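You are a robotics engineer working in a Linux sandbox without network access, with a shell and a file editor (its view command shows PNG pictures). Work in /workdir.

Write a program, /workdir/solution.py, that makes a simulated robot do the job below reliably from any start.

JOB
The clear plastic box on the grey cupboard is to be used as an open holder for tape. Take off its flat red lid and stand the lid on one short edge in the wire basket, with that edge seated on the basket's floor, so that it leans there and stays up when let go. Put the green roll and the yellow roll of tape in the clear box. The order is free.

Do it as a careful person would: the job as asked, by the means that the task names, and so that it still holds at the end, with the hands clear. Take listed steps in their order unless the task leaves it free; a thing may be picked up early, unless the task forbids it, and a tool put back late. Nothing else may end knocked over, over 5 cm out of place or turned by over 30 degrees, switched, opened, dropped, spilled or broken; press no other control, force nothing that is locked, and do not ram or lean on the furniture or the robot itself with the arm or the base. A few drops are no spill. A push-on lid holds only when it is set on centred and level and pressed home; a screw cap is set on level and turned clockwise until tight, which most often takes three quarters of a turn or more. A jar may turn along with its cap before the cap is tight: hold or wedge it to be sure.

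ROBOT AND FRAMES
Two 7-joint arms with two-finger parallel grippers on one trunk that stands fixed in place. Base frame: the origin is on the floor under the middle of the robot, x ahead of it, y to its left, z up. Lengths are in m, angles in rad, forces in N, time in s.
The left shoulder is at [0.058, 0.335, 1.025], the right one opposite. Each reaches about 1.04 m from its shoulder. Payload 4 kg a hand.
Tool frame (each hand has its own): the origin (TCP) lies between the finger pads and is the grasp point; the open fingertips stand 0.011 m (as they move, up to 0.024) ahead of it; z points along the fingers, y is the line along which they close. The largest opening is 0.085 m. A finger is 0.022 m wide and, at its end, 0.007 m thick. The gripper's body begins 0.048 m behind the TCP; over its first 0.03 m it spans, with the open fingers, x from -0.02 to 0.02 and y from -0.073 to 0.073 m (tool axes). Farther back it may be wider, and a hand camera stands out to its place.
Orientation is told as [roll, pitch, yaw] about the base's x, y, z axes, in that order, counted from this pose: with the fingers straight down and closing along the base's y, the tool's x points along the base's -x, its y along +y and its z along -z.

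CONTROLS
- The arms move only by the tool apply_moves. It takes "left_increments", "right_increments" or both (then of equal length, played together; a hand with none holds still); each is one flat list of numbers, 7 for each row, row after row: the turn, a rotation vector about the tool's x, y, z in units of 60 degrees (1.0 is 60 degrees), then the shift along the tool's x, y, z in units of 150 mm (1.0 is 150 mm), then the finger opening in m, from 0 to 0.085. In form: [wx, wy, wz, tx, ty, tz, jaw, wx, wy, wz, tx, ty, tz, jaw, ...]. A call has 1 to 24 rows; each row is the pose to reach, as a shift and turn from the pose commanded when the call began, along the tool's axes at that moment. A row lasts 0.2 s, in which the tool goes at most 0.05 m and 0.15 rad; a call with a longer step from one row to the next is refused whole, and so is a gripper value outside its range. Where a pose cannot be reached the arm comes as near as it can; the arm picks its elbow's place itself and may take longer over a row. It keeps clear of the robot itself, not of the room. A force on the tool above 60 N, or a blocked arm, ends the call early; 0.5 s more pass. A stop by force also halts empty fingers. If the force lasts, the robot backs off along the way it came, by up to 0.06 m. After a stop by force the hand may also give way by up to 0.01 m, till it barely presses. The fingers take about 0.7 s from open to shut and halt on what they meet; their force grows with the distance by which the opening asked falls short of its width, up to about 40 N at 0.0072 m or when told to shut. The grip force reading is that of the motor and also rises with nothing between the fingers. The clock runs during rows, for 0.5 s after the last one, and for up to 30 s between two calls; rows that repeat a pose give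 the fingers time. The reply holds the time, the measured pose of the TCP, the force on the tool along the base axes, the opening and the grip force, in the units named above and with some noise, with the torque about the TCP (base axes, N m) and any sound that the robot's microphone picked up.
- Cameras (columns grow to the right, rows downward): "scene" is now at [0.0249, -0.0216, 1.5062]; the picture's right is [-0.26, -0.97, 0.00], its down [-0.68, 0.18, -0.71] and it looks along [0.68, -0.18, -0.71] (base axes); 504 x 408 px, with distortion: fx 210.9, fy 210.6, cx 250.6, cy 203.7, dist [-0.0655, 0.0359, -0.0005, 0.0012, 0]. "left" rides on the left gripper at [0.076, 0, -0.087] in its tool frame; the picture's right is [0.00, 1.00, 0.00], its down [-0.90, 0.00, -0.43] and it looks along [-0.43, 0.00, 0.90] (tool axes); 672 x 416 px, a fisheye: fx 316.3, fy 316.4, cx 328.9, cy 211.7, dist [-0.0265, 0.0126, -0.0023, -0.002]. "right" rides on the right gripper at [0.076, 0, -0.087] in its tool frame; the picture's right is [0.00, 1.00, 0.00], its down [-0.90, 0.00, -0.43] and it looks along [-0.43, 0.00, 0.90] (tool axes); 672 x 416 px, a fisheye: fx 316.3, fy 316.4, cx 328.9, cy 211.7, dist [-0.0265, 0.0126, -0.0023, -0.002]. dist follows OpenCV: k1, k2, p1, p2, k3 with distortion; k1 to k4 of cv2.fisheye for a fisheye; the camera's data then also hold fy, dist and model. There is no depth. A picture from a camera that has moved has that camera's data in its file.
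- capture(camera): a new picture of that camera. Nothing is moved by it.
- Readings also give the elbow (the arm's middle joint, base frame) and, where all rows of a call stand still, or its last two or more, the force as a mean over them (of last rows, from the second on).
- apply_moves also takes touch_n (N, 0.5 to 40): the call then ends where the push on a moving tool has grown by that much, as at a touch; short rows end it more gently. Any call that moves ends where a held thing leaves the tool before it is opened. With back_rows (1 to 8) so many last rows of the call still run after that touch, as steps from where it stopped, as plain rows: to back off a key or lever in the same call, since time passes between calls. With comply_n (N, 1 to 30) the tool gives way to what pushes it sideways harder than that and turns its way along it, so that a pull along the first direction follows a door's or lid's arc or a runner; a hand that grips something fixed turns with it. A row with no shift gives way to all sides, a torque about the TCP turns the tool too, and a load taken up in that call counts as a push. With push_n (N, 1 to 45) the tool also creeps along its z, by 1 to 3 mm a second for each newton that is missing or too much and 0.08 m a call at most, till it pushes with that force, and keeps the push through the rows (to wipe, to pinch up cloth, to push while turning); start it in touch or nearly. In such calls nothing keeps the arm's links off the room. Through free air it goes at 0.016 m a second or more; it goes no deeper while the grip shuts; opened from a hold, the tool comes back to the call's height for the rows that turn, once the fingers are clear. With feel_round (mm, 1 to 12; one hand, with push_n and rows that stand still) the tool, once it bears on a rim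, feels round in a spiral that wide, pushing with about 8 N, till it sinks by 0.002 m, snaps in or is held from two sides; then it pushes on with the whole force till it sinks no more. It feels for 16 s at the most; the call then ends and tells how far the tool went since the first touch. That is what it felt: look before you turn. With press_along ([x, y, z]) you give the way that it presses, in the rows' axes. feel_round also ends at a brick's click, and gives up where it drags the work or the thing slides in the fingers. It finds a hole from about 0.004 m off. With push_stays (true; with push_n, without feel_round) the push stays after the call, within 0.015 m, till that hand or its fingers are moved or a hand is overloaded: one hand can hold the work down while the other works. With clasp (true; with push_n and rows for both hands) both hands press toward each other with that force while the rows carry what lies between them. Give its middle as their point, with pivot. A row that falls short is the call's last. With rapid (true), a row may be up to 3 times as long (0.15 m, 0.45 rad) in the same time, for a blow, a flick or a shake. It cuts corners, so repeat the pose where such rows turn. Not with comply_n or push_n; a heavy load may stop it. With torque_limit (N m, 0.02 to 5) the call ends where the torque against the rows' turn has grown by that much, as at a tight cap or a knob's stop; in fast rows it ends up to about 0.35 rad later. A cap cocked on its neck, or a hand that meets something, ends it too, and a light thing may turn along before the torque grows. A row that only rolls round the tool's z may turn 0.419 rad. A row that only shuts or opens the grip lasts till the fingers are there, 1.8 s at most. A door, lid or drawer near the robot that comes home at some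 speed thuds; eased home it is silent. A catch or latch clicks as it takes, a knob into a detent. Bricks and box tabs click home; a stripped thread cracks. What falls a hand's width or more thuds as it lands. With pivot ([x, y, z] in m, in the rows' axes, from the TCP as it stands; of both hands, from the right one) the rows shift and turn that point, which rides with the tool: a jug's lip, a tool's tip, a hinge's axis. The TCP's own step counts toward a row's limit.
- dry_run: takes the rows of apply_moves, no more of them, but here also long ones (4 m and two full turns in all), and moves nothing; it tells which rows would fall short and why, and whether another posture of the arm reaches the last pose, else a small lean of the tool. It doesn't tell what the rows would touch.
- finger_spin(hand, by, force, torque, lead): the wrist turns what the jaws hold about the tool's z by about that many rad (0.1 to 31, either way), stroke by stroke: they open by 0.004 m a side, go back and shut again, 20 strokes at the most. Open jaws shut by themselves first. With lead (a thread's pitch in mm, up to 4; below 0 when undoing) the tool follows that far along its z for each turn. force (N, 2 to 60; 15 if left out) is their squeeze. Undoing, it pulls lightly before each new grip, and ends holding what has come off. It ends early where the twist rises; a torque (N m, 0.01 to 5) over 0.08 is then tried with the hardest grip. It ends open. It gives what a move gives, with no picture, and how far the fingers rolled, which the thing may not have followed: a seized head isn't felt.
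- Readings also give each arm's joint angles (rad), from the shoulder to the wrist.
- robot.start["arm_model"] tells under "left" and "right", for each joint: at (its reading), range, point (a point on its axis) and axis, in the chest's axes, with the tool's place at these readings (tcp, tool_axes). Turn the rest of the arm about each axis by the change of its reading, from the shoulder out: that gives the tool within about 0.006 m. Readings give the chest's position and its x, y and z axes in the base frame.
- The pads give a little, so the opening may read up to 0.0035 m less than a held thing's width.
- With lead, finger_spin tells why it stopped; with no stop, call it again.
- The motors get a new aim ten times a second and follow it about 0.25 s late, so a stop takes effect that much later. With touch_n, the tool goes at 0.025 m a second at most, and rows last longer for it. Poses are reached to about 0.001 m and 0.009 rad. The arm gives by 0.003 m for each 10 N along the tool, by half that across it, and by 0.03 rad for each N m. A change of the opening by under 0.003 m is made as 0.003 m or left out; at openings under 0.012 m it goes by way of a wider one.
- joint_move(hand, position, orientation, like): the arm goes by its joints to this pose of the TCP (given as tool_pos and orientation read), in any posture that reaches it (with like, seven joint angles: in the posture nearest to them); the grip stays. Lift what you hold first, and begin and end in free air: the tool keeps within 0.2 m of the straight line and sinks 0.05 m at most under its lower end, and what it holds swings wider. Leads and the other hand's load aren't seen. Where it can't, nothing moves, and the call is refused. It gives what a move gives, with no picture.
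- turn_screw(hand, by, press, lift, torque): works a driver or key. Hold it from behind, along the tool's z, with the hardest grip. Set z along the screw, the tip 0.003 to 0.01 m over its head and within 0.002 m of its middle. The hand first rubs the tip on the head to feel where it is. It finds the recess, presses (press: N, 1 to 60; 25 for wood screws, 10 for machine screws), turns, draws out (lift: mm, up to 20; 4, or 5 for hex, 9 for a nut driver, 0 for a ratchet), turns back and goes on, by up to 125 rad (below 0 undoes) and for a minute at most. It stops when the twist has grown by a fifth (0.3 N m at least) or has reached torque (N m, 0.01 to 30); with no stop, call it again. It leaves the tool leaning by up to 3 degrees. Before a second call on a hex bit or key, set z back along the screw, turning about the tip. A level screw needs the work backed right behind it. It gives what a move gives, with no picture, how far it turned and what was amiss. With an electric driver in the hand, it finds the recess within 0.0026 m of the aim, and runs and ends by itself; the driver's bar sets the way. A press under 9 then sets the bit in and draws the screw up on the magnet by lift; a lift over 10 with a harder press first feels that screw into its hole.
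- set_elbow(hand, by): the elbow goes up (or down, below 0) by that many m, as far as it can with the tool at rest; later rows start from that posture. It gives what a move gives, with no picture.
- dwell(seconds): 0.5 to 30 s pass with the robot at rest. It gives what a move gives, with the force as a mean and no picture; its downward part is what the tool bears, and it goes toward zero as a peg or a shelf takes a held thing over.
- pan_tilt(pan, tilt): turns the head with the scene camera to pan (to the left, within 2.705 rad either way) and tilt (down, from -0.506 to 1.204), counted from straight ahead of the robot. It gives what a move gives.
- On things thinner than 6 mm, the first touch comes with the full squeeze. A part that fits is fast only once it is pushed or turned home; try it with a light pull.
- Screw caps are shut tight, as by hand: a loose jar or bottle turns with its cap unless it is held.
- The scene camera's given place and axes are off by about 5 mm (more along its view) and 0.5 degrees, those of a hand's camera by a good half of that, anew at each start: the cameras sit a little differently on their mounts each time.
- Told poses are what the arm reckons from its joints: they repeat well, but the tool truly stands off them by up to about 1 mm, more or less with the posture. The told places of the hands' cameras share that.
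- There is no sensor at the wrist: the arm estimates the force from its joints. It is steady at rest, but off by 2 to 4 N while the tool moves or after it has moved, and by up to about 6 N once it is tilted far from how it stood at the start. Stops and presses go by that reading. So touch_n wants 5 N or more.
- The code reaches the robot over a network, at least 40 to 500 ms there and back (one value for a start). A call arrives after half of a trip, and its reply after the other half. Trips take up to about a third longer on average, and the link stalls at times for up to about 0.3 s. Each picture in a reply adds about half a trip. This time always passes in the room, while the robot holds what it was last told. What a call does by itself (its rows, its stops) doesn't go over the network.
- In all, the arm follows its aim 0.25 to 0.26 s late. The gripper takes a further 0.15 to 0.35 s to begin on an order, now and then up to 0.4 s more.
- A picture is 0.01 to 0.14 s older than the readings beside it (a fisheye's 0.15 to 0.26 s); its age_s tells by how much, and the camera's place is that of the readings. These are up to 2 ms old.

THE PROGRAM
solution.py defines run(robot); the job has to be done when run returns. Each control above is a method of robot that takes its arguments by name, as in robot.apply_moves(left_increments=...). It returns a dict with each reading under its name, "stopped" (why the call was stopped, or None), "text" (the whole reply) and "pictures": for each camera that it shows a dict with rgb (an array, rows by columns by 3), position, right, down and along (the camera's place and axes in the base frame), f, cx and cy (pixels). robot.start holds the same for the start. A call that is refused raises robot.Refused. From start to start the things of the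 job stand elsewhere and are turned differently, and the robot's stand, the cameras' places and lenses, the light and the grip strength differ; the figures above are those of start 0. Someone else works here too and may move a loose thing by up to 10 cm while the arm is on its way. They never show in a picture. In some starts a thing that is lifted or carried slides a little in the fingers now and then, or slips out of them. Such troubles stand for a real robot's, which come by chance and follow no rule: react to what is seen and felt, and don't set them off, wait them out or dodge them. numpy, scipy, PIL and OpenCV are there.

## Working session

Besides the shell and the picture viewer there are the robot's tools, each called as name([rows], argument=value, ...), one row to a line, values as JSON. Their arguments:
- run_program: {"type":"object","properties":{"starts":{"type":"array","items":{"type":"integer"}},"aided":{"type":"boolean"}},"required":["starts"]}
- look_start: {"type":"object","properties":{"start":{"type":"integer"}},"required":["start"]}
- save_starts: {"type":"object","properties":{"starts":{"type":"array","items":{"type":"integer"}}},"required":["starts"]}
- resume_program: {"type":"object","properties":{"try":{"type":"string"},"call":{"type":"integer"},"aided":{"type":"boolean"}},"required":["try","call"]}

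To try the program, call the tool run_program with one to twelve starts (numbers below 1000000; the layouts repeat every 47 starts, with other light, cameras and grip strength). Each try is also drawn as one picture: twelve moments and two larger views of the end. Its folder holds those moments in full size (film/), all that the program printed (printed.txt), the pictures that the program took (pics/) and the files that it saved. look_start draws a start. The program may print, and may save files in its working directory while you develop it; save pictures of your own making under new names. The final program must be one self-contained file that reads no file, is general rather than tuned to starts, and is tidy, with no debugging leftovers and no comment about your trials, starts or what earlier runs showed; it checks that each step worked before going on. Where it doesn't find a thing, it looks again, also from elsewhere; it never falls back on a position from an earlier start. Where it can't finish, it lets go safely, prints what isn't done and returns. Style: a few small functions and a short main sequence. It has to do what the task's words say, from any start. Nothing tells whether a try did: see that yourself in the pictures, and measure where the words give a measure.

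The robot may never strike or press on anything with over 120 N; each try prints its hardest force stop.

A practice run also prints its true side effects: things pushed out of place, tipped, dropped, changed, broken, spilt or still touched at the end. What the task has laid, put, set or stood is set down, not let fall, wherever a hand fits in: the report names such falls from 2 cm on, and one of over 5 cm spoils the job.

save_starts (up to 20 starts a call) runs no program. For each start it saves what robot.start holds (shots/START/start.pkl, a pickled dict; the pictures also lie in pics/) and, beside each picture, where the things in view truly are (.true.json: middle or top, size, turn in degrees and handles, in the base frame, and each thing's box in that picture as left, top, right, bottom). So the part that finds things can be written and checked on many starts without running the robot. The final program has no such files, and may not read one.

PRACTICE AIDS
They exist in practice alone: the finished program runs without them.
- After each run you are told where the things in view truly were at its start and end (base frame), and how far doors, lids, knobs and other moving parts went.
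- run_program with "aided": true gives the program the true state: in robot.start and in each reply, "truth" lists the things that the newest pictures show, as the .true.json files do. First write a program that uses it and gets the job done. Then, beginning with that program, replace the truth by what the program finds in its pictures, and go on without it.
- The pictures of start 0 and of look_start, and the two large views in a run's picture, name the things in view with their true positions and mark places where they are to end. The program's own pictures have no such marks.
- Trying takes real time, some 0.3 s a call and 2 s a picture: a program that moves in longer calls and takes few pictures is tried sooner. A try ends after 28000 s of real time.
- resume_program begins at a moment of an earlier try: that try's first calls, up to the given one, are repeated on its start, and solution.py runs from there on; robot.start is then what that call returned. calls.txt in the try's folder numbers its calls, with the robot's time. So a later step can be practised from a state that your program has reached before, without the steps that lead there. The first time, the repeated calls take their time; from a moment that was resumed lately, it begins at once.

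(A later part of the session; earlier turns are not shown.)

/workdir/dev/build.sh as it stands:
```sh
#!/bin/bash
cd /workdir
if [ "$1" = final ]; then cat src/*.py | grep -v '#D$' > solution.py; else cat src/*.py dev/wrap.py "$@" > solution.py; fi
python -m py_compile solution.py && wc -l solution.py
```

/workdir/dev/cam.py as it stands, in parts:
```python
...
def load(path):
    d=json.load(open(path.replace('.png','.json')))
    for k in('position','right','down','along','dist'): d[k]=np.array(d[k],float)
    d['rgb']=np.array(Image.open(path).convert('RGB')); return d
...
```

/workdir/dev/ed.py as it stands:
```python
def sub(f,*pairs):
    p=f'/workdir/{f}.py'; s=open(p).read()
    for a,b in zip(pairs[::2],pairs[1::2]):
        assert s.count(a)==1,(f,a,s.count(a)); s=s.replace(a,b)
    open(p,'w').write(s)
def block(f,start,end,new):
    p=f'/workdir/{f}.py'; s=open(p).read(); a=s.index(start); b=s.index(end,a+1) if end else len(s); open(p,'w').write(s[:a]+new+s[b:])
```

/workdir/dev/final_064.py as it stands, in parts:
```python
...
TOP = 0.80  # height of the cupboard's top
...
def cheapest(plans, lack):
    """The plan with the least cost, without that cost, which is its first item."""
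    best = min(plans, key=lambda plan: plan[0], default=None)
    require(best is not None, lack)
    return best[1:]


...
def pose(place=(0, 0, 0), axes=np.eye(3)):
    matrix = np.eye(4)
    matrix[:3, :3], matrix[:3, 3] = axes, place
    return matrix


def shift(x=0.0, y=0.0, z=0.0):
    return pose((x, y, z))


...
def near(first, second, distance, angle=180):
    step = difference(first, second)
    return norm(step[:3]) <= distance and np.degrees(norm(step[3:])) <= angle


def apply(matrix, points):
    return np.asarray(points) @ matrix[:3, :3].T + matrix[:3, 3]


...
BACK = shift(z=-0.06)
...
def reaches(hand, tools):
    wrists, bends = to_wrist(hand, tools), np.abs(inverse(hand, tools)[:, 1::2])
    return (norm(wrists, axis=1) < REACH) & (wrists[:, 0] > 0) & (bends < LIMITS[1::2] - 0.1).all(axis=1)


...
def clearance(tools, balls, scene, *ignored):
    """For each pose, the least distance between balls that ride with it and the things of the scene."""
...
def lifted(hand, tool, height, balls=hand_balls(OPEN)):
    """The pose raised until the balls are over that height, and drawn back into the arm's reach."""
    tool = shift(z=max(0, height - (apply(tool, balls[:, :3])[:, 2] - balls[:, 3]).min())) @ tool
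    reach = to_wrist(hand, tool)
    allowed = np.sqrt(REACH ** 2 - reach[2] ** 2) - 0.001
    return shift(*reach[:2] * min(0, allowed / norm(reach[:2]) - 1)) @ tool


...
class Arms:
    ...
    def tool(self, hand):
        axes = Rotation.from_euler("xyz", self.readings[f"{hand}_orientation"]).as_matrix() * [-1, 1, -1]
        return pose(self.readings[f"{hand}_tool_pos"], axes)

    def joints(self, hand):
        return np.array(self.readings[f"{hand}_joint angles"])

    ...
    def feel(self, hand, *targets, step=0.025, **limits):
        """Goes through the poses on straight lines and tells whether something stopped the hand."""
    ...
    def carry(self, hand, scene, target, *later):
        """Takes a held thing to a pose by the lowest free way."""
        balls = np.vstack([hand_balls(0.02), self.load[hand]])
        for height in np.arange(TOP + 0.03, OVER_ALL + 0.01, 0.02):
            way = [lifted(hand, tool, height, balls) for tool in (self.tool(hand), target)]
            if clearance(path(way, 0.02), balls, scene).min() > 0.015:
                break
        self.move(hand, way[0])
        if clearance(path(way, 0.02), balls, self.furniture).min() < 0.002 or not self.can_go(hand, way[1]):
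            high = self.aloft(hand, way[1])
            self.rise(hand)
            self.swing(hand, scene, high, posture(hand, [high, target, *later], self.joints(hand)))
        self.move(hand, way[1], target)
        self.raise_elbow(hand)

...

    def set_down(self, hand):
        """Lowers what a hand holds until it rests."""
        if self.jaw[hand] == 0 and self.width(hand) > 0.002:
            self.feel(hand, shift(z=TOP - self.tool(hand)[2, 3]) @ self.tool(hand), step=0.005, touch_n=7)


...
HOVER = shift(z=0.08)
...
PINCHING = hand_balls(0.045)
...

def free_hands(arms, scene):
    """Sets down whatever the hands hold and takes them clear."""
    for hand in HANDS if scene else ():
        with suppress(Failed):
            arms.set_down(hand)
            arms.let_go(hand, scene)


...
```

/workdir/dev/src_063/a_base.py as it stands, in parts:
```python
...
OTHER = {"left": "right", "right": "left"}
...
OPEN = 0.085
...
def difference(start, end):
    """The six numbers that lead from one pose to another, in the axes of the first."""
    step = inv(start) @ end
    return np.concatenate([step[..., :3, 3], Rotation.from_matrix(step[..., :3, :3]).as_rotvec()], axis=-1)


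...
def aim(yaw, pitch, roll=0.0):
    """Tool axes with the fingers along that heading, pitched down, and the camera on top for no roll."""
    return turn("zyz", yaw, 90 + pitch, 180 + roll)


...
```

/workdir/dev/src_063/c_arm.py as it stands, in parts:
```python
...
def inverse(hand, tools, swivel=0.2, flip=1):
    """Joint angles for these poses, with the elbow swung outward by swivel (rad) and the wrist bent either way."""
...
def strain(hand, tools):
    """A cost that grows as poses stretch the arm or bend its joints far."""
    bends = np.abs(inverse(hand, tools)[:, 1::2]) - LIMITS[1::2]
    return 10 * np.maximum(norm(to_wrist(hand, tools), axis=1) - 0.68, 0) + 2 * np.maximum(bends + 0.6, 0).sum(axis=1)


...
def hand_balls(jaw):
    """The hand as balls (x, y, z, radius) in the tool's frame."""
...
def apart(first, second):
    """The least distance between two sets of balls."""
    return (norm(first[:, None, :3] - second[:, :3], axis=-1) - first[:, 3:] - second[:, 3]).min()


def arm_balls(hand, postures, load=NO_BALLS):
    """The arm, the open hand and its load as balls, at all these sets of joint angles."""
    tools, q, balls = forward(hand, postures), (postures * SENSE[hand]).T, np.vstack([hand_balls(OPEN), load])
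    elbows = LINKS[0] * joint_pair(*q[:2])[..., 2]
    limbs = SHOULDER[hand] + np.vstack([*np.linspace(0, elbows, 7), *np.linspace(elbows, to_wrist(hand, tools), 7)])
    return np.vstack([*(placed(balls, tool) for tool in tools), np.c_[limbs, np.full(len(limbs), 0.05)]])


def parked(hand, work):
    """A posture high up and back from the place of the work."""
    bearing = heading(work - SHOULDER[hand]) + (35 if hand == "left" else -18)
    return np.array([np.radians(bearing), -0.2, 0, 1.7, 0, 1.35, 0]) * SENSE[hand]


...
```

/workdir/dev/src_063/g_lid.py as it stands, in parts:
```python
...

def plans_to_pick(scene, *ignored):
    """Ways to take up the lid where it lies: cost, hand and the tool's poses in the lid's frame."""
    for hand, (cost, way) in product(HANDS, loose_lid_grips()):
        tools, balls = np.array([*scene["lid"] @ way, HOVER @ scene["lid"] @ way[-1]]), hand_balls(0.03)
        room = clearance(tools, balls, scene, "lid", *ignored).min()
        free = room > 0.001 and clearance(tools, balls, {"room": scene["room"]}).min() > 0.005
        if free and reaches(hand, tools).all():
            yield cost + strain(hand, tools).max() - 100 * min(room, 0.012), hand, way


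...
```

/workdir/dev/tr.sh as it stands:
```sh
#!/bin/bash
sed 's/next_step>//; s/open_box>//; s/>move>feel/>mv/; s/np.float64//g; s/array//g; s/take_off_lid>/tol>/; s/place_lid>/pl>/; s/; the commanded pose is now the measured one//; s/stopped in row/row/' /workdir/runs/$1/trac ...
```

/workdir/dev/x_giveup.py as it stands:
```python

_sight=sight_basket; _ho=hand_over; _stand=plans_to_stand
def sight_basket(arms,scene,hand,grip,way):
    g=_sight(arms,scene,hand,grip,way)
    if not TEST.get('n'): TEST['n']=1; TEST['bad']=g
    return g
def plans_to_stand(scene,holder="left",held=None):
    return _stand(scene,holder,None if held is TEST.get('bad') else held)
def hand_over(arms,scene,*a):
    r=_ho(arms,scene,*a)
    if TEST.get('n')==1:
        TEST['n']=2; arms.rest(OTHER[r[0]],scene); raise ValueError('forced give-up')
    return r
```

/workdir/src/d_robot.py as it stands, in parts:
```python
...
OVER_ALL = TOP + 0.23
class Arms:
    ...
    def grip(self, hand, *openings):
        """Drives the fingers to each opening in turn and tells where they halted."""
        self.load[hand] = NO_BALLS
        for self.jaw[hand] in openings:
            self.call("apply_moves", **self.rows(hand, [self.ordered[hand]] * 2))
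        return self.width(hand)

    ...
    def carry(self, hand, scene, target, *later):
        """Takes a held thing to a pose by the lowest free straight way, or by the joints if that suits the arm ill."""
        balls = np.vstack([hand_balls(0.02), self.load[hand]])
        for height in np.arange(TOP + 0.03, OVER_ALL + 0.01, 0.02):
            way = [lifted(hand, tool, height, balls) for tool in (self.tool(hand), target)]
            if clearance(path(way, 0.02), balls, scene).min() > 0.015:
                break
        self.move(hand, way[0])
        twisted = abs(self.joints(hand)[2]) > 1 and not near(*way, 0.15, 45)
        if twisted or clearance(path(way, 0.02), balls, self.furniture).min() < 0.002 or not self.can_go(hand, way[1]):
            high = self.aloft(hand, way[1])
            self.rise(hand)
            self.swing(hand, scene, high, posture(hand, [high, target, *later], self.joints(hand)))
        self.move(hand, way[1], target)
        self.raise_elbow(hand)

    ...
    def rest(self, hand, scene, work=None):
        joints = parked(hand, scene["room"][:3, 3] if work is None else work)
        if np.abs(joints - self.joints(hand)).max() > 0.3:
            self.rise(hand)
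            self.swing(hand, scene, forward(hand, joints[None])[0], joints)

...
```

```bash
cd /workdir && python - <<'EOF'
exec(open('dev/ed.py').read())
sub('src/d_robot',
'''        twisted = abs(self.joints(hand)[2]) > 1 and not near(*way, 0.15, 45)
        if twisted or clearance(''','''        if clearance(''',
'or by the joints if that suits the arm ill."""','or by the joints if there is none."""')
block('src/h_main','def set_down(','def free_hands(','''def plans_to_lay(scene, hand, tool, load):
    """Poses from which a load can be lowered to a free place well inside the cupboard's edges: cost and pose."""
    balls, middle = np.vstack([PINCHING, load]), apply(tool, [[0, 0, 0.04], *load[:, :3]]).mean(axis=0)
    for x, y in product(np.arange(-0.22, 0.2, 0.04), np.arange(-0.12, 0.13, 0.04)):
        step = (apply(scene["room"], [x, y, 0]) - middle)[:2]
        low = lifted(hand, shift(*step, -1) @ tool, TOP + 0.03, balls)
        tools = np.array([low, low @ BACK, HOVER @ low])
        room = clearance(tools, balls, scene)
        if room[-1] > 0.02 and reaches(hand, tools).all():
            yield 0.02 * norm(step) - room.min(), tools[-1]


def set_down(arms, scene, hand):
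    """Lowers what a hand holds until it rests; the lid, which may topple, over a free place."""
    if "lid" not in scene:
        with suppress(Failed):
            plans = plans_to_lay(scene, hand, arms.tool(hand), arms.load[hand])
            arms.carry(hand, scene, *cheapest(plans, "no place is free"))
    arms.feel(hand, shift(z=TOP - arms.tool(hand)[2, 3]) @ arms.tool(hand), step=0.005, touch_n=7)


''')
EOF
dev/build.sh dev/x_giveup.py; diff <(cat src/*.py | grep -v '#D$') dev/final_064.py
```

```text
1618 solution.py
642c642
<         """Takes a held thing to a pose by the lowest free straight way, or by the joints if there is none."""
---
>         """Takes a held thing to a pose by the lowest free way."""
660c660
<             self.call("set_elbow", hand=hand, by=min(float(sunk) + 0.05, 0.4))
---
>             self.call("set_elbow", hand=hand, by=float(sunk) + 0.05)
681a682,686
>     def set_down(self, hand):
>         """Lowers what a hand holds until it rests."""
>         if self.jaw[hand] == 0 and self.width(hand) > 0.002:
>             self.feel(hand, shift(z=TOP - self.tool(hand)[2, 3]) @ self.tool(hand), step=0.005, touch_n=7)
> 
935,937c940,941
<     require(roll is not None and near(roll, scene[colour], 0.025), f"the {colour} roll is no longer there")
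<     pick, scene[colour] = shift(*roll[:3, 3] - scene[colour][:3, 3]) @ pick, roll
<     require(clearance(pick[None], hand_balls(opening), scene, colour)[0] > -0.003, f"the {colour} roll is hemmed in")
---
>     require(roll is not None and near(roll, scene[colour], 0.01), f"the {colour} roll is no longer there")
>     pick = shift(*roll[:3, 3] - scene[colour][:3, 3]) @ pick
1484,1504d1487
< def plans_to_lay(scene, hand, tool, load):
<     """Poses from which a load can be lowered to a free place well inside the cupboard's edges: cost and pose."""
<     balls, middle = np.vstack([PINCHING, load]), apply(tool, [[0, 0, 0.04], *load[:, :3]]).mean(axis=0)
<     for x, y in product(np.arange(-0.22, 0.2, 0.04), np.arange(-0.12, 0.13, 0.04)):
<         step = (apply(scene["room"], [x, y, 0]) - middle)[:2]
<         low = lifted(hand, shift(*step, -1) @ tool, TOP + 0.03, balls)
<         tools = np.array([low, low @ BACK, HOVER @ low])
<         room = clearance(tools, balls, scene)
<         if room[-1] > 0.02 and reaches(hand, tools).all():
<             yield 0.02 * norm(step) - room.min(), tools[-1]
< 
< 
< def set_down(arms, scene, hand):
<     """Lowers what a hand holds until it rests; the lid, which may topple, over a free place."""
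<     if "lid" not in scene:
<         with suppress(Failed):
<             plans = plans_to_lay(scene, hand, arms.tool(hand), arms.load[hand])
<             arms.carry(hand, scene, *cheapest(plans, "no place is free"))
<     arms.feel(hand, shift(z=TOP - arms.tool(hand)[2, 3]) @ arms.tool(hand), step=0.005, touch_n=7)
< 
< 
1509,1510c1492
<             if arms.jaw[hand] == 0 and arms.width(hand) > 0.002:
<                 set_down(arms, scene, hand)
---
>             arms.set_down(hand)
```

run_program(starts=[2048,2051,2060,2039], aided=true)

```text
start 2048: the program ran to its end; ended at 588 s after 273 calls; force stops 0; side effects: store box/cap on the floor; picture: runs/073_start2048/film.png
truly, at the start (base frame, m): store box middle [0.789, 0.114, 0.83], turned 51.0 degrees; lid middle [0.789, 0.114, 0.859], turned 51.0 degrees; wire basket middle [0.701, 0.223, 0.83], turned 119.0 degrees; insulating tape middle [0.77, 0.393, 0.809], turned -53.0 degrees; insulating tape middle [0.686, -0.07, 0.809], turned 34.0 degrees; buffed ring middle [0.79, 0.3, 0.801], turned 61.0 degrees
truly, at the end (base frame, m): 
truly, parts that move: cleaner timer dial turns from 0 (shut) to 150 (open) degrees: 0 at the start, 0 to 0 on the way, 0 at the end; cleaner lid turns from 0 (shut) to 105 (open) degrees: -0 at the start, -0 to -0 on the way, -0 at the end; top drawer slides from 0 (shut) to 315 (open) mm: 0 at the start, 0 to 0 on the way, 0 at the end; right low cupboard door turns from 0 (shut) to 108 (open) degrees: 0 at the start, 0 to 0 on the way, 0 at the end; cleaner start key slides from 0 (shut) to 2 (open) mm: -0 at the start, -0 to -0 on the way, -0 at the end
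Trouble: forced give-up
Trouble: not found: lid
Trouble: not found: lid
Trouble: not found: lid
Not done: the lid is not standing in the basket; the green roll is not in the box; the yellow roll is not in the box

start 2051: the program ran to its end; ended at 439 s after 212 calls; force stops 0; side effects: none; picture: runs/073_start2051/film.png
truly, at the start (base frame, m): store box middle [0.831, -0.104, 0.83], turned 40.0 degrees; lid middle [0.831, -0.104, 0.859], turned 40.0 degrees; wire basket middle [0.926, 0.017, 0.83], turned -140.0 degrees; insulating tape middle [0.65, -0.04, 0.809], turned -151.0 degrees; insulating tape middle [0.59, -0.174, 0.809], turned 155.0 degrees
truly, at the end (base frame, m): store box middle [0.81, -0.124, 0.83], turned 38.0 degrees; lid middle [0.603, -0.116, 0.822], turned 146.0 degrees; wire basket middle [0.926, 0.017, 0.83], turned -140.0 degrees; insulating tape middle [0.65, -0.04, 0.809], turned -151.0 degrees; insulating tape middle [0.584, -0.149, 0.809], turned 165.0 degrees
truly, parts that move: cleaner timer dial turns from 0 (shut) to 150 (open) degrees: 0 at the start, 0 to 0 on the way, 0 at the end; cleaner lid turns from 0 (shut) to 105 (open) degrees: -0 at the start, -0 to -0 on the way, -0 at the end; cleaner start key slides from 0 (shut) to 2 (open) mm: -0 at the start, -0 to -0 on the way, -0 at the end; right low cupboard door turns from 0 (shut) to 108 (open) degrees: 0 at the start, 0 to 0 on the way, 0 at the end
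Trouble: forced give-up
Trouble: the left arm finds no free way
Trouble: the left arm finds no free way
Trouble: the left arm finds no free way
Not done: the lid is not standing in the basket; the green roll is not in the box; the yellow roll is not in the box

start 2060: the program ran to its end; ended at 760 s after 332 calls; force stops 0; side effects: store box/cap on the floor; picture: runs/073_start2060/film.png
truly, at the start (base frame, m): store box middle [0.598, -0.575, 0.83], turned 4.0 degrees; lid middle [0.598, -0.575, 0.859], turned 4.0 degrees; wire basket middle [0.73, -0.716, 0.83], turned 12.0 degrees; insulating tape middle [0.612, -0.417, 0.809], turned -11.0 degrees; insulating tape middle [0.349, -0.678, 0.809], turned 2.0 degrees; buffed ring middle [0.701, -0.44, 0.801], turned 114.0 degrees
truly, at the end (base frame, m): store box middle [0.6, -0.556, 0.83], turned 26.0 degrees; lid middle [0.699, -0.226, 0.018], turned 67.0 degrees; wire basket middle [0.73, -0.716, 0.83], turned 12.0 degrees; insulating tape middle [0.612, -0.417, 0.809], turned -11.0 degrees; insulating tape middle [0.337, -0.454, 0.809], turned -29.0 degrees
truly, parts that move: cleaner timer dial turns from 0 (shut) to 150 (open) degrees: 0 at the start, 0 to 0 on the way, 0 at the end; cleaner lid turns from 0 (shut) to 105 (open) degrees: -0 at the start, -0 to -0 on the way, -0 at the end; right low cupboard door turns from 0 (shut) to 108 (open) degrees: 0 at the start, 0 to 0 on the way, 0 at the end; cleaner start key slides from 0 (shut) to 2 (open) mm: -0 at the start, -0 to -0 on the way, -0 at the end
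Trouble: forced give-up
Trouble: not found: lid
Trouble: not found: lid
Trouble: not found: lid
Not done: the lid is not standing in the basket; the green roll is not in the box; the yellow roll is not in the box

start 2039: the program ran to its end; ended at 587 s after 304 calls; force stops 0; side effects: store box/cap on the floor; picture: runs/073_start2039/film.png
truly, at the start (base frame, m): store box middle [0.813, 0.024, 0.83], turned 50.0 degrees; lid middle [0.813, 0.024, 0.859], turned 50.0 degrees; wire basket middle [0.93, -0.053, 0.83], turned -146.0 degrees; insulating tape middle [0.559, 0.006, 0.809], turned -45.0 degrees; insulating tape middle [0.78, -0.156, 0.809], turned -16.0 degrees
truly, at the end (base frame, m): store box middle [0.793, 0.001, 0.83], turned 49.0 degrees; lid middle [0.842, 0.964, 0.008], turned 1.0 degrees; wire basket middle [0.93, -0.053, 0.83], turned -146.0 degrees; insulating tape middle [0.558, 0.007, 0.809], turned -44.0 degrees; insulating tape middle [0.782, -0.225, 0.809], turned -16.0 degrees
truly, parts that move: cleaner timer dial turns from 0 (shut) to 150 (open) degrees: 0 at the start, 0 to 0 on the way, 0 at the end; cleaner lid turns from 0 (shut) to 105 (open) degrees: -0 at the start, -0 to -0 on the way, -0 at the end; cleaner start key slides from 0 (shut) to 2 (open) mm: -0 at the start, -0 to -0 on the way, -0 at the end; right low cupboard door turns from 0 (shut) to 108 (open) degrees: 0 at the start, 0 to 0 on the way, 0 at the end
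Trouble: the fingers missed the yellow roll
Trouble: forced give-up
Trouble: not found: lid
Trouble: not found: lid
Trouble: not found: lid
Not done: the lid is not standing in the basket; the green roll is not in the box; the yellow roll is not in the box
```

```bash
cd /workdir && for s in 2048 2060 2039; do echo "== $s"; dev/tr.sh 073_start$s 170 | awk '/ValueError: forced give-up/{p=1} p' | head -24; done
```

```text
== 2048
ValueError: forced give-up

141 t316.4 free_hands>set_down>carry>mv left p[0.642,0.2066,0.9584] F[0.4,-1.7,-0.4] w0.0165 g41.3
142 tNone free_hands>set_down>carry>can_go left every row is in reach
143 t319.1 free_hands>set_down>carry>mv left p[0.5387,0.1103,0.978] F[0.1,-1.6,0.0] w0.0165 g41.2
     = lid [0.585, 0.049, 0.979] y156.0 t179 [0.969, 0.988]
144 t323.5 free_hands>set_down>feel left p[0.5388,0.1098,0.8888] F[0.8,-2.1,0.5] w0.0165 g41.7
     = lid [0.584, 0.05, 0.894] y157.0 t176 [0.879, 0.908]
145 t326.0 free_hands>set_down>feel left p[0.5384,0.1099,0.8614] F[0.4,-2.7,1.4] w0.0165 g41.5 STOP row 8 (left hand): the force on the tool changed by as much as was ask
     = lid [0.584, 0.05, 0.865] y157.0 t177 [0.852, 0.879]
146 t327.9 free_hands>let_go>draw_back>grip left p[0.5393,0.1098,0.8621] F[-0.1,-2.4,2.4] w0.0316 g0.1
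     = lid [0.587, 0.05, 0.834] y158.0 t162 [0.796, 0.872]
147 t331.2 free_hands>let_go>draw_back>feel left p[0.5183,0.1659,0.8626] F[1.6,-1.2,-0.6] w0.0319 g0.8
     = lid [0.574, 0.109, 0.835] y164.0 t162 [0.798, 0.872]
     = insulating tape [0.547, 0.039, 0.809] y-25.0 t0 [0.8, 0.819]
148 t334.3 free_hands>let_go>rest>rise>feel left p[0.5189,0.1656,1.1052] F[0.2,-1.1,-0.3] w0.0319 g0.1 X{'heard': 'thud'}
     = lid [0.376, 0.771, 0.055] y109.0 t151 [0.003, 0.108]
149 t337.9 free_hands>let_go>rest>swing left p[0.6936,0.3944,1.1023] F[-2.7,1.3,-0.9] w0.0319 g0.1
150 t341.6 free_hands>let_go>rest>swing left p[0.5705,0.559,1.1498] F[0.0,0.7,0.2] w0.0319 g0.0
151 t345.3 free_hands>let_go>rest>swing left p[0.3618,0.4314,1.1632] F[0.1,0.4,0.1] w0.0319 g0.0
152 t347.4 free_hands>let_go>grip left p[0.3624,0.4318,1.1632] F[0.1,0.5,-0.2] w0.0851 g0.0
153 t348.7 free_hands>let_go>grip right p[0.3706,-0.2557,1.163] F[-0.7,-0.5,0.1] w0.0851 g0.0
# VIEW [ 0. 65.  0.] 0.0 0.06
154 t352.0 survey>look_at>travel>swing right p[0.4482,-0.1729,1.0864] F[-0.1,-1.5,2.2] w0.0851 g0.1
== 2060
ValueError: forced give-up

183 t441.3 free_hands>set_down>carry>mv left p[0.5347,-0.4014,0.9386] F[3.0,0.6,-0.7] w0.0163 g37.2 X{'stops so far': 1}
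184 tNone free_hands>set_down>carry>can_go left every row is in reach
185 t443.8 free_hands>set_down>carry>mv left p[0.4002,-0.3942,0.9773] F[2.8,1.8,-1.5] w0.0163 g37.0 X{'stops so far': 1}
     = lid [0.412, -0.471, 0.977] y-52.0 t0 [0.969, 0.986]
186 t448.2 free_hands>set_down>feel left p[0.4006,-0.3937,0.8878] F[2.7,0.3,-0.3] w0.0163 g37.0 X{'stops so far': 1}
     = lid [0.412, -0.471, 0.888] y-52.0 t0 [0.879, 0.897]
187 t451.0 free_hands>set_down>feel left p[0.4006,-0.3937,0.8529] F[-0.2,3.3,1.6] w0.0163 g36.7 STOP row 10 (left hand): the force on the tool changed by as much as was a
     = lid [0.412, -0.47, 0.852] y-52.0 t0 [0.843, 0.861]
188 t452.6 free_hands>let_go>draw_back>grip left p[0.4008,-0.3946,0.8555] F[1.8,1.8,3.1] w0.0308 g0.0 X{'stops so far': 1}
     = lid [0.412, -0.471, 0.833] y-51.0 t14 [0.805, 0.862]
189 t455.8 free_hands>let_go>draw_back>feel left p[0.4087,-0.3345,0.8555] F[1.1,-0.2,0.1] w0.0313 g0.0 X{'stops so far': 1}
     = lid [0.411, -0.415, 0.831] y-58.0 t26 [0.799, 0.864]
190 t458.7 free_hands>let_go>rest>rise>feel left p[0.4086,-0.3341,1.1047] F[0.9,0.2,-1.4] w0.0313 g0.4 X{'stops so far': 1}
     = lid [0.399, -0.36, 1.016] y-62.0 t95 [0.919, 1.113]
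191 t461.9 free_hands>let_go>rest>swing left p[0.6135,-0.184,1.1406] F[-1.0,0.7,-0.8] w0.0313 g0.1 X{'stops so far': 1}
     = lid [0.614, -0.189, 1.051] y5.0 t107 [0.955, 1.147]
192 t465.1 free_hands>let_go>rest>swing left p[0.5875,0.0689,1.1631] F[0.6,-1.1,-2.5] w0.0313 g0.1 X{'heard': 'thud, thud', 'stops so far': 1}
     = lid [0.699, -0.226, 0.018] y67.0 t0 [0.01, 0.027]
193 t468.3 free_hands>let_go>rest>swing left p[0.351,0.1996,1.163] F[-0.3,0.9,-0.5] w0.0313 g0.1 X{'stops so far': 1}
194 t470.3 free_hands>let_go>grip left p[0.3512,0.1994,1.1629] F[-0.4,1.1,-0.6] w0.0852 g0.1 X{'stops so far': 1}
195 t471.5 free_hands>let_go>grip right p[0.2954,-0.5456,1.163] F[1.2,0.5,0.5] w0.0852 g0.2 X{'stops so far': 1}
# VIEW [-30.  65.   0.] -0.12 0.06
== 2039
ValueError: forced give-up

172 t349.1 free_hands>set_down>carry>mv left p[0.5631,-0.0038,0.9622] F[-3.4,2.7,2.3] w0.0164 g33.7
173 tNone free_hands>set_down>carry>can_go left every row is in reach
174 t350.5 free_hands>set_down>carry>mv left p[0.5696,0.0282,0.9763] F[-3.0,2.6,2.8] w0.0164 g33.9
     = lid [0.607, -0.031, 0.975] y159.0 t178 [0.964, 0.986]
175 t354.8 free_hands>set_down>feel left p[0.5694,0.0285,0.8879] F[-3.8,2.2,3.0] w0.0164 g33.6
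     = lid [0.607, -0.031, 0.886] y159.0 t178 [0.876, 0.897]
176 t357.1 free_hands>set_down>feel left p[0.5691,0.0281,0.8616] F[-3.1,3.1,4.1] w0.0164 g33.4 STOP row 8 (left hand): the force on the tool changed by as much as was ask
     = lid [0.607, -0.031, 0.86] y159.0 t178 [0.849, 0.871]
177 t358.9 free_hands>let_go>draw_back>grip left p[0.5697,0.0263,0.8635] F[-4.5,1.2,6.1] w0.0312 g0.1
     = lid [0.608, -0.031, 0.835] y163.0 t158 [0.792, 0.878]
178 t362.0 free_hands>let_go>draw_back>feel left p[0.5765,0.0861,0.8651] F[-3.1,1.8,1.5] w0.0312 g0.9
     = lid [0.607, 0.021, 0.836] y151.0 t159 [0.794, 0.879]
179 t364.7 free_hands>let_go>rest>rise>feel left p[0.5767,0.0862,1.1039] F[-2.4,2.1,0.7] w0.0312 g0.0
     = lid [0.59, 0.078, 1.022] y-152.0 t72 [0.928, 1.117]
180 t368.4 free_hands>let_go>rest>swing left p[0.8097,0.2517,1.2232] F[-6.3,3.8,1.7] w0.0312 g0.1 X{'heard': 'thud, thud, thud'}
     = lid [0.841, 0.964, 0.023] y2.0 t166 [-0.001, 0.047]
181 t372.1 free_hands>let_go>rest>swing left p[0.6794,0.4952,1.2405] F[-2.6,2.9,1.7] w0.0312 g0.0
     = lid [0.842, 0.964, 0.008] y1.0 t180 [0.0, 0.017]
182 t375.8 free_hands>let_go>rest>swing left p[0.3709,0.4017,1.1636] F[-0.3,1.8,-0.5] w0.0312 g0.1
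183 t377.7 free_hands>let_go>grip left p[0.3709,0.4016,1.1636] F[-0.3,1.9,-0.7] w0.0852 g0.1
184 t378.8 free_hands>let_go>grip right p[0.3766,-0.2896,1.1631] F[-1.7,-0.9,-1.1] w0.0852 g0.2
# VIEW [ 0. 65.  0.] 0.0 0.06
```

```bash
cd /workdir && Q=1 dev/tr.sh 073_start2051 200 | awk '/ValueError: forced give-up/{p=1} p' | head -70
```

```text
ValueError: forced give-up

109 t218.0 free_hands>set_down>carry>mv left p[0.5325,-0.1387,0.9599] F[2.7,2.7,3.9] w0.0163 g32.3 q[0.2,1.2,-0.3,1.2,1.8,-1.4,0.8]
110 tNone free_hands>set_down>carry>can_go left every row is in reach
111 t219.6 free_hands>set_down>carry>mv left p[0.5684,-0.0864,0.9766] F[2.1,1.8,2.8] w0.0163 g32.0 q[0.1,1.2,-0.2,1.1,1.8,-1.5,0.7]
     = lid [0.59, -0.156, 0.976] y146.0 t179 [0.966, 0.986]
112 t223.9 free_hands>set_down>feel left p[0.568,-0.0864,0.888] F[3.7,3.5,5.3] w0.0163 g32.0 q[0.1,1.4,-0.2,1.1,1.8,-1.5,0.8]
     = lid [0.59, -0.156, 0.887] y146.0 t179 [0.878, 0.897]
113 t226.1 free_hands>set_down>feel left p[0.5687,-0.0864,0.8627] F[1.6,3.2,5.8] w0.0163 g32.1 q[0.1,1.4,-0.2,1.0,1.8,-1.5,0.8] STOP row 8 (left hand): the force on the tool changed by as much as was 
     = lid [0.59, -0.156, 0.862] y146.0 t179 [0.852, 0.872]
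114 t227.8 free_hands>let_go>draw_back>grip left p[0.5678,-0.0885,0.8653] F[2.3,0.4,9.0] w0.0312 g0.1 q[0.1,1.4,-0.2,1.0,1.8,-1.5,0.8]
     = lid [0.593, -0.157, 0.84] y149.0 t158 [0.799, 0.88]
115 t230.8 free_hands>let_go>draw_back>feel left p[0.5873,-0.031,0.865] F[1.3,2.1,3.5] w0.0316 g0.5 q[0.0,1.4,-0.2,1.0,1.9,-1.6,0.8]
     = lid [0.603, -0.117, 0.841] y134.0 t162 [0.807, 0.875]
     = insulating tape [0.585, -0.151, 0.809] y163.0 t0 [0.8, 0.819]
116 t233.5 free_hands>let_go>rest>rise>feel left p[0.5871,-0.0307,1.1043] F[3.6,2.8,3.1] w0.0316 g0.1 q[0.0,1.0,-0.2,1.1,1.8,-1.7,0.5]
     = lid [0.603, -0.116, 0.822] y146.0 t164 [0.8, 0.844]
     = insulating tape [0.584, -0.149, 0.809] y165.0 t0 [0.8, 0.819]
117 t236.5 free_hands>let_go>rest>swing left p[0.7946,0.0315,1.2458] F[4.5,1.7,2.4] w0.0316 g0.0 q[-0.0,0.7,-0.1,1.2,1.4,-0.9,0.3]
     = insulating tape [0.65, -0.04, 0.809] y-151.0 t0 [0.8, 0.819]
118 t239.5 free_hands>let_go>rest>swing left p[0.8351,0.2613,1.3147] F[2.4,0.2,0.2] w0.0316 g0.0 q[-0.0,0.4,-0.1,1.4,0.9,-0.2,0.2]
119 t242.5 free_hands>let_go>rest>swing left p[0.6596,0.4183,1.2479] F[3.8,1.9,1.1] w0.0316 g0.1 q[-0.1,0.1,-0.1,1.5,0.5,0.6,0.1]
120 t245.6 free_hands>let_go>rest>swing left p[0.3768,0.3612,1.1634] F[-0.1,-1.1,-0.2] w0.0316 g0.1 q[-0.1,-0.2,-0.0,1.7,-0.0,1.4,0.0]
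121 t247.6 free_hands>let_go>grip left p[0.3771,0.3612,1.1634] F[0.0,-1.1,-0.1] w0.0852 g0.1 q[-0.1,-0.2,-0.0,1.7,-0.0,1.4,0.0]
122 t248.7 free_hands>let_go>grip right p[0.3786,-0.3401,1.1631] F[0.7,1.2,1.4] w0.0852 g0.2 q[-0.0,-0.2,0.0,1.7,-0.0,1.4,0.0]
# VIEW [-10.  65.   0.] -0.04 0.06
123 t252.3 survey>look_at>travel>swing right p[0.4782,-0.0996,1.1712] F[2.7,1.5,-0.6] w0.0852 g0.2 q[0.3,-0.2,0.0,2.0,-0.9,0.5,0.7]
124 t255.7 survey>look_at>travel>swing right p[0.456,-0.2072,1.0436] F[1.9,1.6,-1.8] w0.0852 g0.0 q[0.5,-0.1,-0.1,2.4,-1.7,-0.4,1.4]
125 t256.5 survey>look_at>travel>mv right p[0.4565,-0.2068,1.0308] F[1.0,2.0,-0.3] w0.0852 g0.0 q[0.5,-0.1,-0.1,2.4,-1.6,-0.4,1.2]
# VIEW [ 0. 65.  0.] 0.0 0.06
126 t259.4 survey>look_at>travel>swing left p[0.5991,0.3158,1.1193] F[0.4,2.4,-1.3] w0.0852 g0.0 q[0.0,0.2,-0.2,1.7,0.4,0.8,-0.4]
127 t262.0 survey>look_at>travel>swing left p[0.706,0.0558,1.0441] F[3.0,0.8,1.9] w0.0852 g0.0 q[0.1,0.5,-0.4,1.6,0.9,0.2,-0.8]
128 t262.9 survey>look_at>travel>mv left p[0.7059,0.0564,1.0306] F[1.0,0.5,0.0] w0.0852 g0.1 q[0.2,0.5,-0.3,1.6,0.9,0.2,-0.8]
130 tNone survey>both_pictures>picture left PIC15
132 tNone survey>both_pictures>picture right PIC16
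# fit spot 0.463 (([ 0.5882, -0.1154,  0.868 ]), (145.9), ([0., 0., 1.]))
# fit find_lid 0.772 (([ 0.6059, -0.1149,  0.8346]), (-33.3), ([-0.  , -0.27,  0.96]))
# fit spot_all 0.94 (([ 0.8101, -0.1226,  0.8   ]), (37.5), ([0., 0., 1.]))
# fit spot_all 2.061 (([0.9262, 0.0161, 0.8   ]), (40.0), ([0., 0., 1.]))
# fit spot 1.0 (([ 0.6517, -0.0419,  0.8   ]), (173.9), ([ 0., -0.,  1.]))
# fit spot 0.739 (([ 0.5854, -0.1477,  0.8   ]), (144.2), ([ 0., -0.,  1.]))
# SCENE box[-29, 2, 0]y-2z1.00 basket[149, 34, 0]y0z1.00 green[-99, 165, 0]y134z1.00 yellow[-218, 126, 0]y104z1.00 lid[-181, 138, 35]y-73z0.96 missing 
# EV pick left [-0.07  -0.05  -0.001] [ 0.41  0.88 -0.26]
133 t272.2 recover_lid>pick_lid>rest>rise>feel right p[0.4565,-0.206,1.044] F[3.2,-0.1,-0.1] w0.0852 g0.1 q[0.5,-0.1,-0.1,2.4,-1.7,-0.4,1.4]
134 t275.6 recover_lid>pick_lid>rest>swing right p[0.4782,-0.0981,1.1704] F[2.8,1.5,1.2] w0.0852 g0.0 q[0.2,-0.2,-0.1,2.0,-0.9,0.5,0.7]
135 t278.9 recover_lid>pick_lid>rest>swing right p[0.3791,-0.3408,1.1634] F[1.9,1.0,0.6] w0.0852 g0.1 q[-0.1,-0.2,-0.0,1.7,-0.0,1.4,0.0]
136 t279.8 recover_lid>pick_lid>travel>rise>feel left p[0.7056,0.0563,1.0441] F[2.7,2.4,-2.1] w0.0852 g0.0 q[0.1,0.5,-0.4,1.6,0.9,0.2,-0.8]
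# TROUBLE the left arm finds no free way 
137 t282.2 free_hands>let_go>rest>swing left p[0.5999,0.3108,1.118] F[1.5,0.7,1.4] w0.0852 g0.1 q[0.0,0.2,-0.2,1.7,0.4,0.8,-0.4]
138 t284.6 free_hands>let_go>rest>swing left p[0.3773,0.3611,1.1632] F[0.0,-0.3,-1.6] w0.0852 g0.1 q[-0.1,-0.2,-0.0,1.7,-0.0,1.3,0.0]
139 t285.7 free_hands>let_go>grip left p[0.3773,0.3612,1.1632] F[1.0,-0.5,0.0] w0.0852 g0.1 q[-0.1,-0.2,-0.0,1.7,-0.0,1.3,0.0]
140 t286.8 free_hands>let_go>grip right p[0.3789,-0.3401,1.1632] F[2.2,1.0,-0.7] w0.0852 g0.2 q[-0.1,-0.2,-0.0,1.7,-0.0,1.4,0.0]
# VIEW [-10.  65.   0.] -0.04 0.06
141 t290.4 survey>look_at>travel>swing right p[0.4801,-0.0998,1.1716] F[3.2,0.7,-0.2] w0.0852 g0.0 q[0.3,-0.2,0.0,2.0,-0.9,0.5,0.7]
142 t293.8 survey>look_at>travel>swing right p[0.4556,-0.2077,1.0445] F[2.3,2.3,-1.2] w0.0852 g0.0 q[0.5,-0.1,-0.1,2.4,-1.7,-0.4,1.4]
143 t294.6 survey>look_at>travel>mv right p[0.4562,-0.2066,1.0306] F[1.9,1.1,-0.3] w0.0852 g0.1 q[0.5,-0.1,-0.1,2.4,-1.6,-0.4,1.2]
# VIEW [ 0. 65.  0.] 0.0 0.06
144 t297.6 survey>look_at>travel>swing left p[0.5987,0.3156,1.1188] F[-0.5,0.9,0.0] w0.0852 g0.0 q[0.0,0.2,-0.2,1.7,0.4,0.8,-0.4]
145 t300.0 survey>look_at>travel>swing left p[0.7053,0.0561,1.044] F[3.0,-0.2,1.0] w0.0852 g0.1 q[0.1,0.5,-0.4,1.6,0.9,0.2,-0.8]
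146 t300.9 survey>look_at>travel>mv left p[0.7054,0.0565,1.0305] F[2.3,1.1,1.3] w0.0852 g0.0 q[0.2,0.5,-0.3,1.6,1.0,0.2,-0.9]
148 tNone survey>both_pictures>picture left PIC17
150 tNone survey>both_pictures>picture right PIC18
# fit spot 0.461 (([ 0.5885, -0.1151,  0.868 ]), (145.8), ([0., 0., 1.]))
# fit find_lid 0.668 (([ 0.5905, -0.1315,  0.8345]), (141.8), ([-0.13, -0.95,  0.29]))
# fit spot_all 0.947 (([ 0.8101, -0.1226,  0.8   ]), (37.5), ([0., 0., 1.]))
# fit spot_all 2.152 (([0.9262, 0.0161, 0.8   ]), (40.0), ([0., 0., 1.]))
# fit spot 1.0 (([ 0.6518, -0.0418,  0.8   ]), (174.4), ([ 0., -0.,  1.]))
# fit spot 0.765 (([ 0.5858, -0.1476,  0.8   ]), (147.6), ([ 0., -0.,  1.]))
# SCENE box[-29, 2, 0]y-2z1.00 basket[149, 34, 0]y0z1.00 green[-99, 165, 0]y135z1.00 yellow[-217, 126, 0]y108z1.00 lid[-203, 135, 35]y102z0.29 missing 
# EV pick left [ 0.01  -0.048 -0.008] [-0.  1.  0.]
```

```bash
cd /workdir && python - <<'EOF'
exec(open('dev/ed.py').read())
block('src/h_main','def plans_to_lay(','def free_hands(','''def plans_to_lay(scene, hand, now, load):
    """Slanting poses from which a load can be lowered to a free place well inside the cupboard's edges."""
    balls, middle = np.vstack([hand_balls(OPEN), load]), np.mean([[0, 0, 0.04], *load[:, :3]], axis=0)
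    for x, y, yaw, roll in product(range(-22, 19, 4), range(-12, 13, 4), range(-150, 31, 30), (90, -90)):
        slanting = scene["room"] @ shift(x / 100, y / 100) @ aim(yaw, 45, roll) @ shift(*-middle)
        low = lifted(hand, slanting, TOP + 0.02, balls)
        tools = np.array([low, low @ BACK, HOVER @ low])
        if reaches(hand, tools).all() and clearance(tools, balls, scene).min() > 0.01:
            room = min(clearance(tools, balls, scene, "room").min(), 0.04)
            yield 0.005 * (norm(difference(now, low)) + strain(hand, tools).max()) - room, tools[-1]


def set_down(arms, scene, hand):
    """Lowers what a hand holds until it rests. The lid needs a free place and wide open fingers to slide off them."""
    if "lid" not in scene:
        with suppress(Failed):
            plans = plans_to_lay(scene, hand, arms.tool(hand), arms.load[hand])
            arms.rest(OTHER[hand], scene)
            arms.carry(hand, scene, *cheapest(plans, "no place is free"))
    arms.feel(hand, shift(z=TOP - arms.tool(hand)[2, 3]) @ arms.tool(hand), step=0.005, touch_n=7)
    if "lid" not in scene:
        arms.grip(hand, 0.04, 0.06, OPEN)


''')
sub('src/g_lid','''def plans_to_pick(scene, *ignored):
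''','''def passes_other_arm(scene, hand, tool):
    """Whether an arm that comes down to a pose keeps clear of the other one where that is parked."""
    other = arm_balls(OTHER[hand], parked(OTHER[hand], scene["room"][:3, 3])[None])
    return apart(arm_balls(hand, inverse(hand, lifted(hand, tool, OVER_ALL)[None])), other) > 0.03


def plans_to_pick(scene, *ignored):
''','''        if free and reaches(hand, tools).all():
            yield cost + strain''','''        if free and reaches(hand, tools).all() and passes_other_arm(scene, hand, tools[0]):
            yield cost + strain''')
EOF
dev/build.sh dev/x_giveup.py
```

```text
1627 solution.py
```

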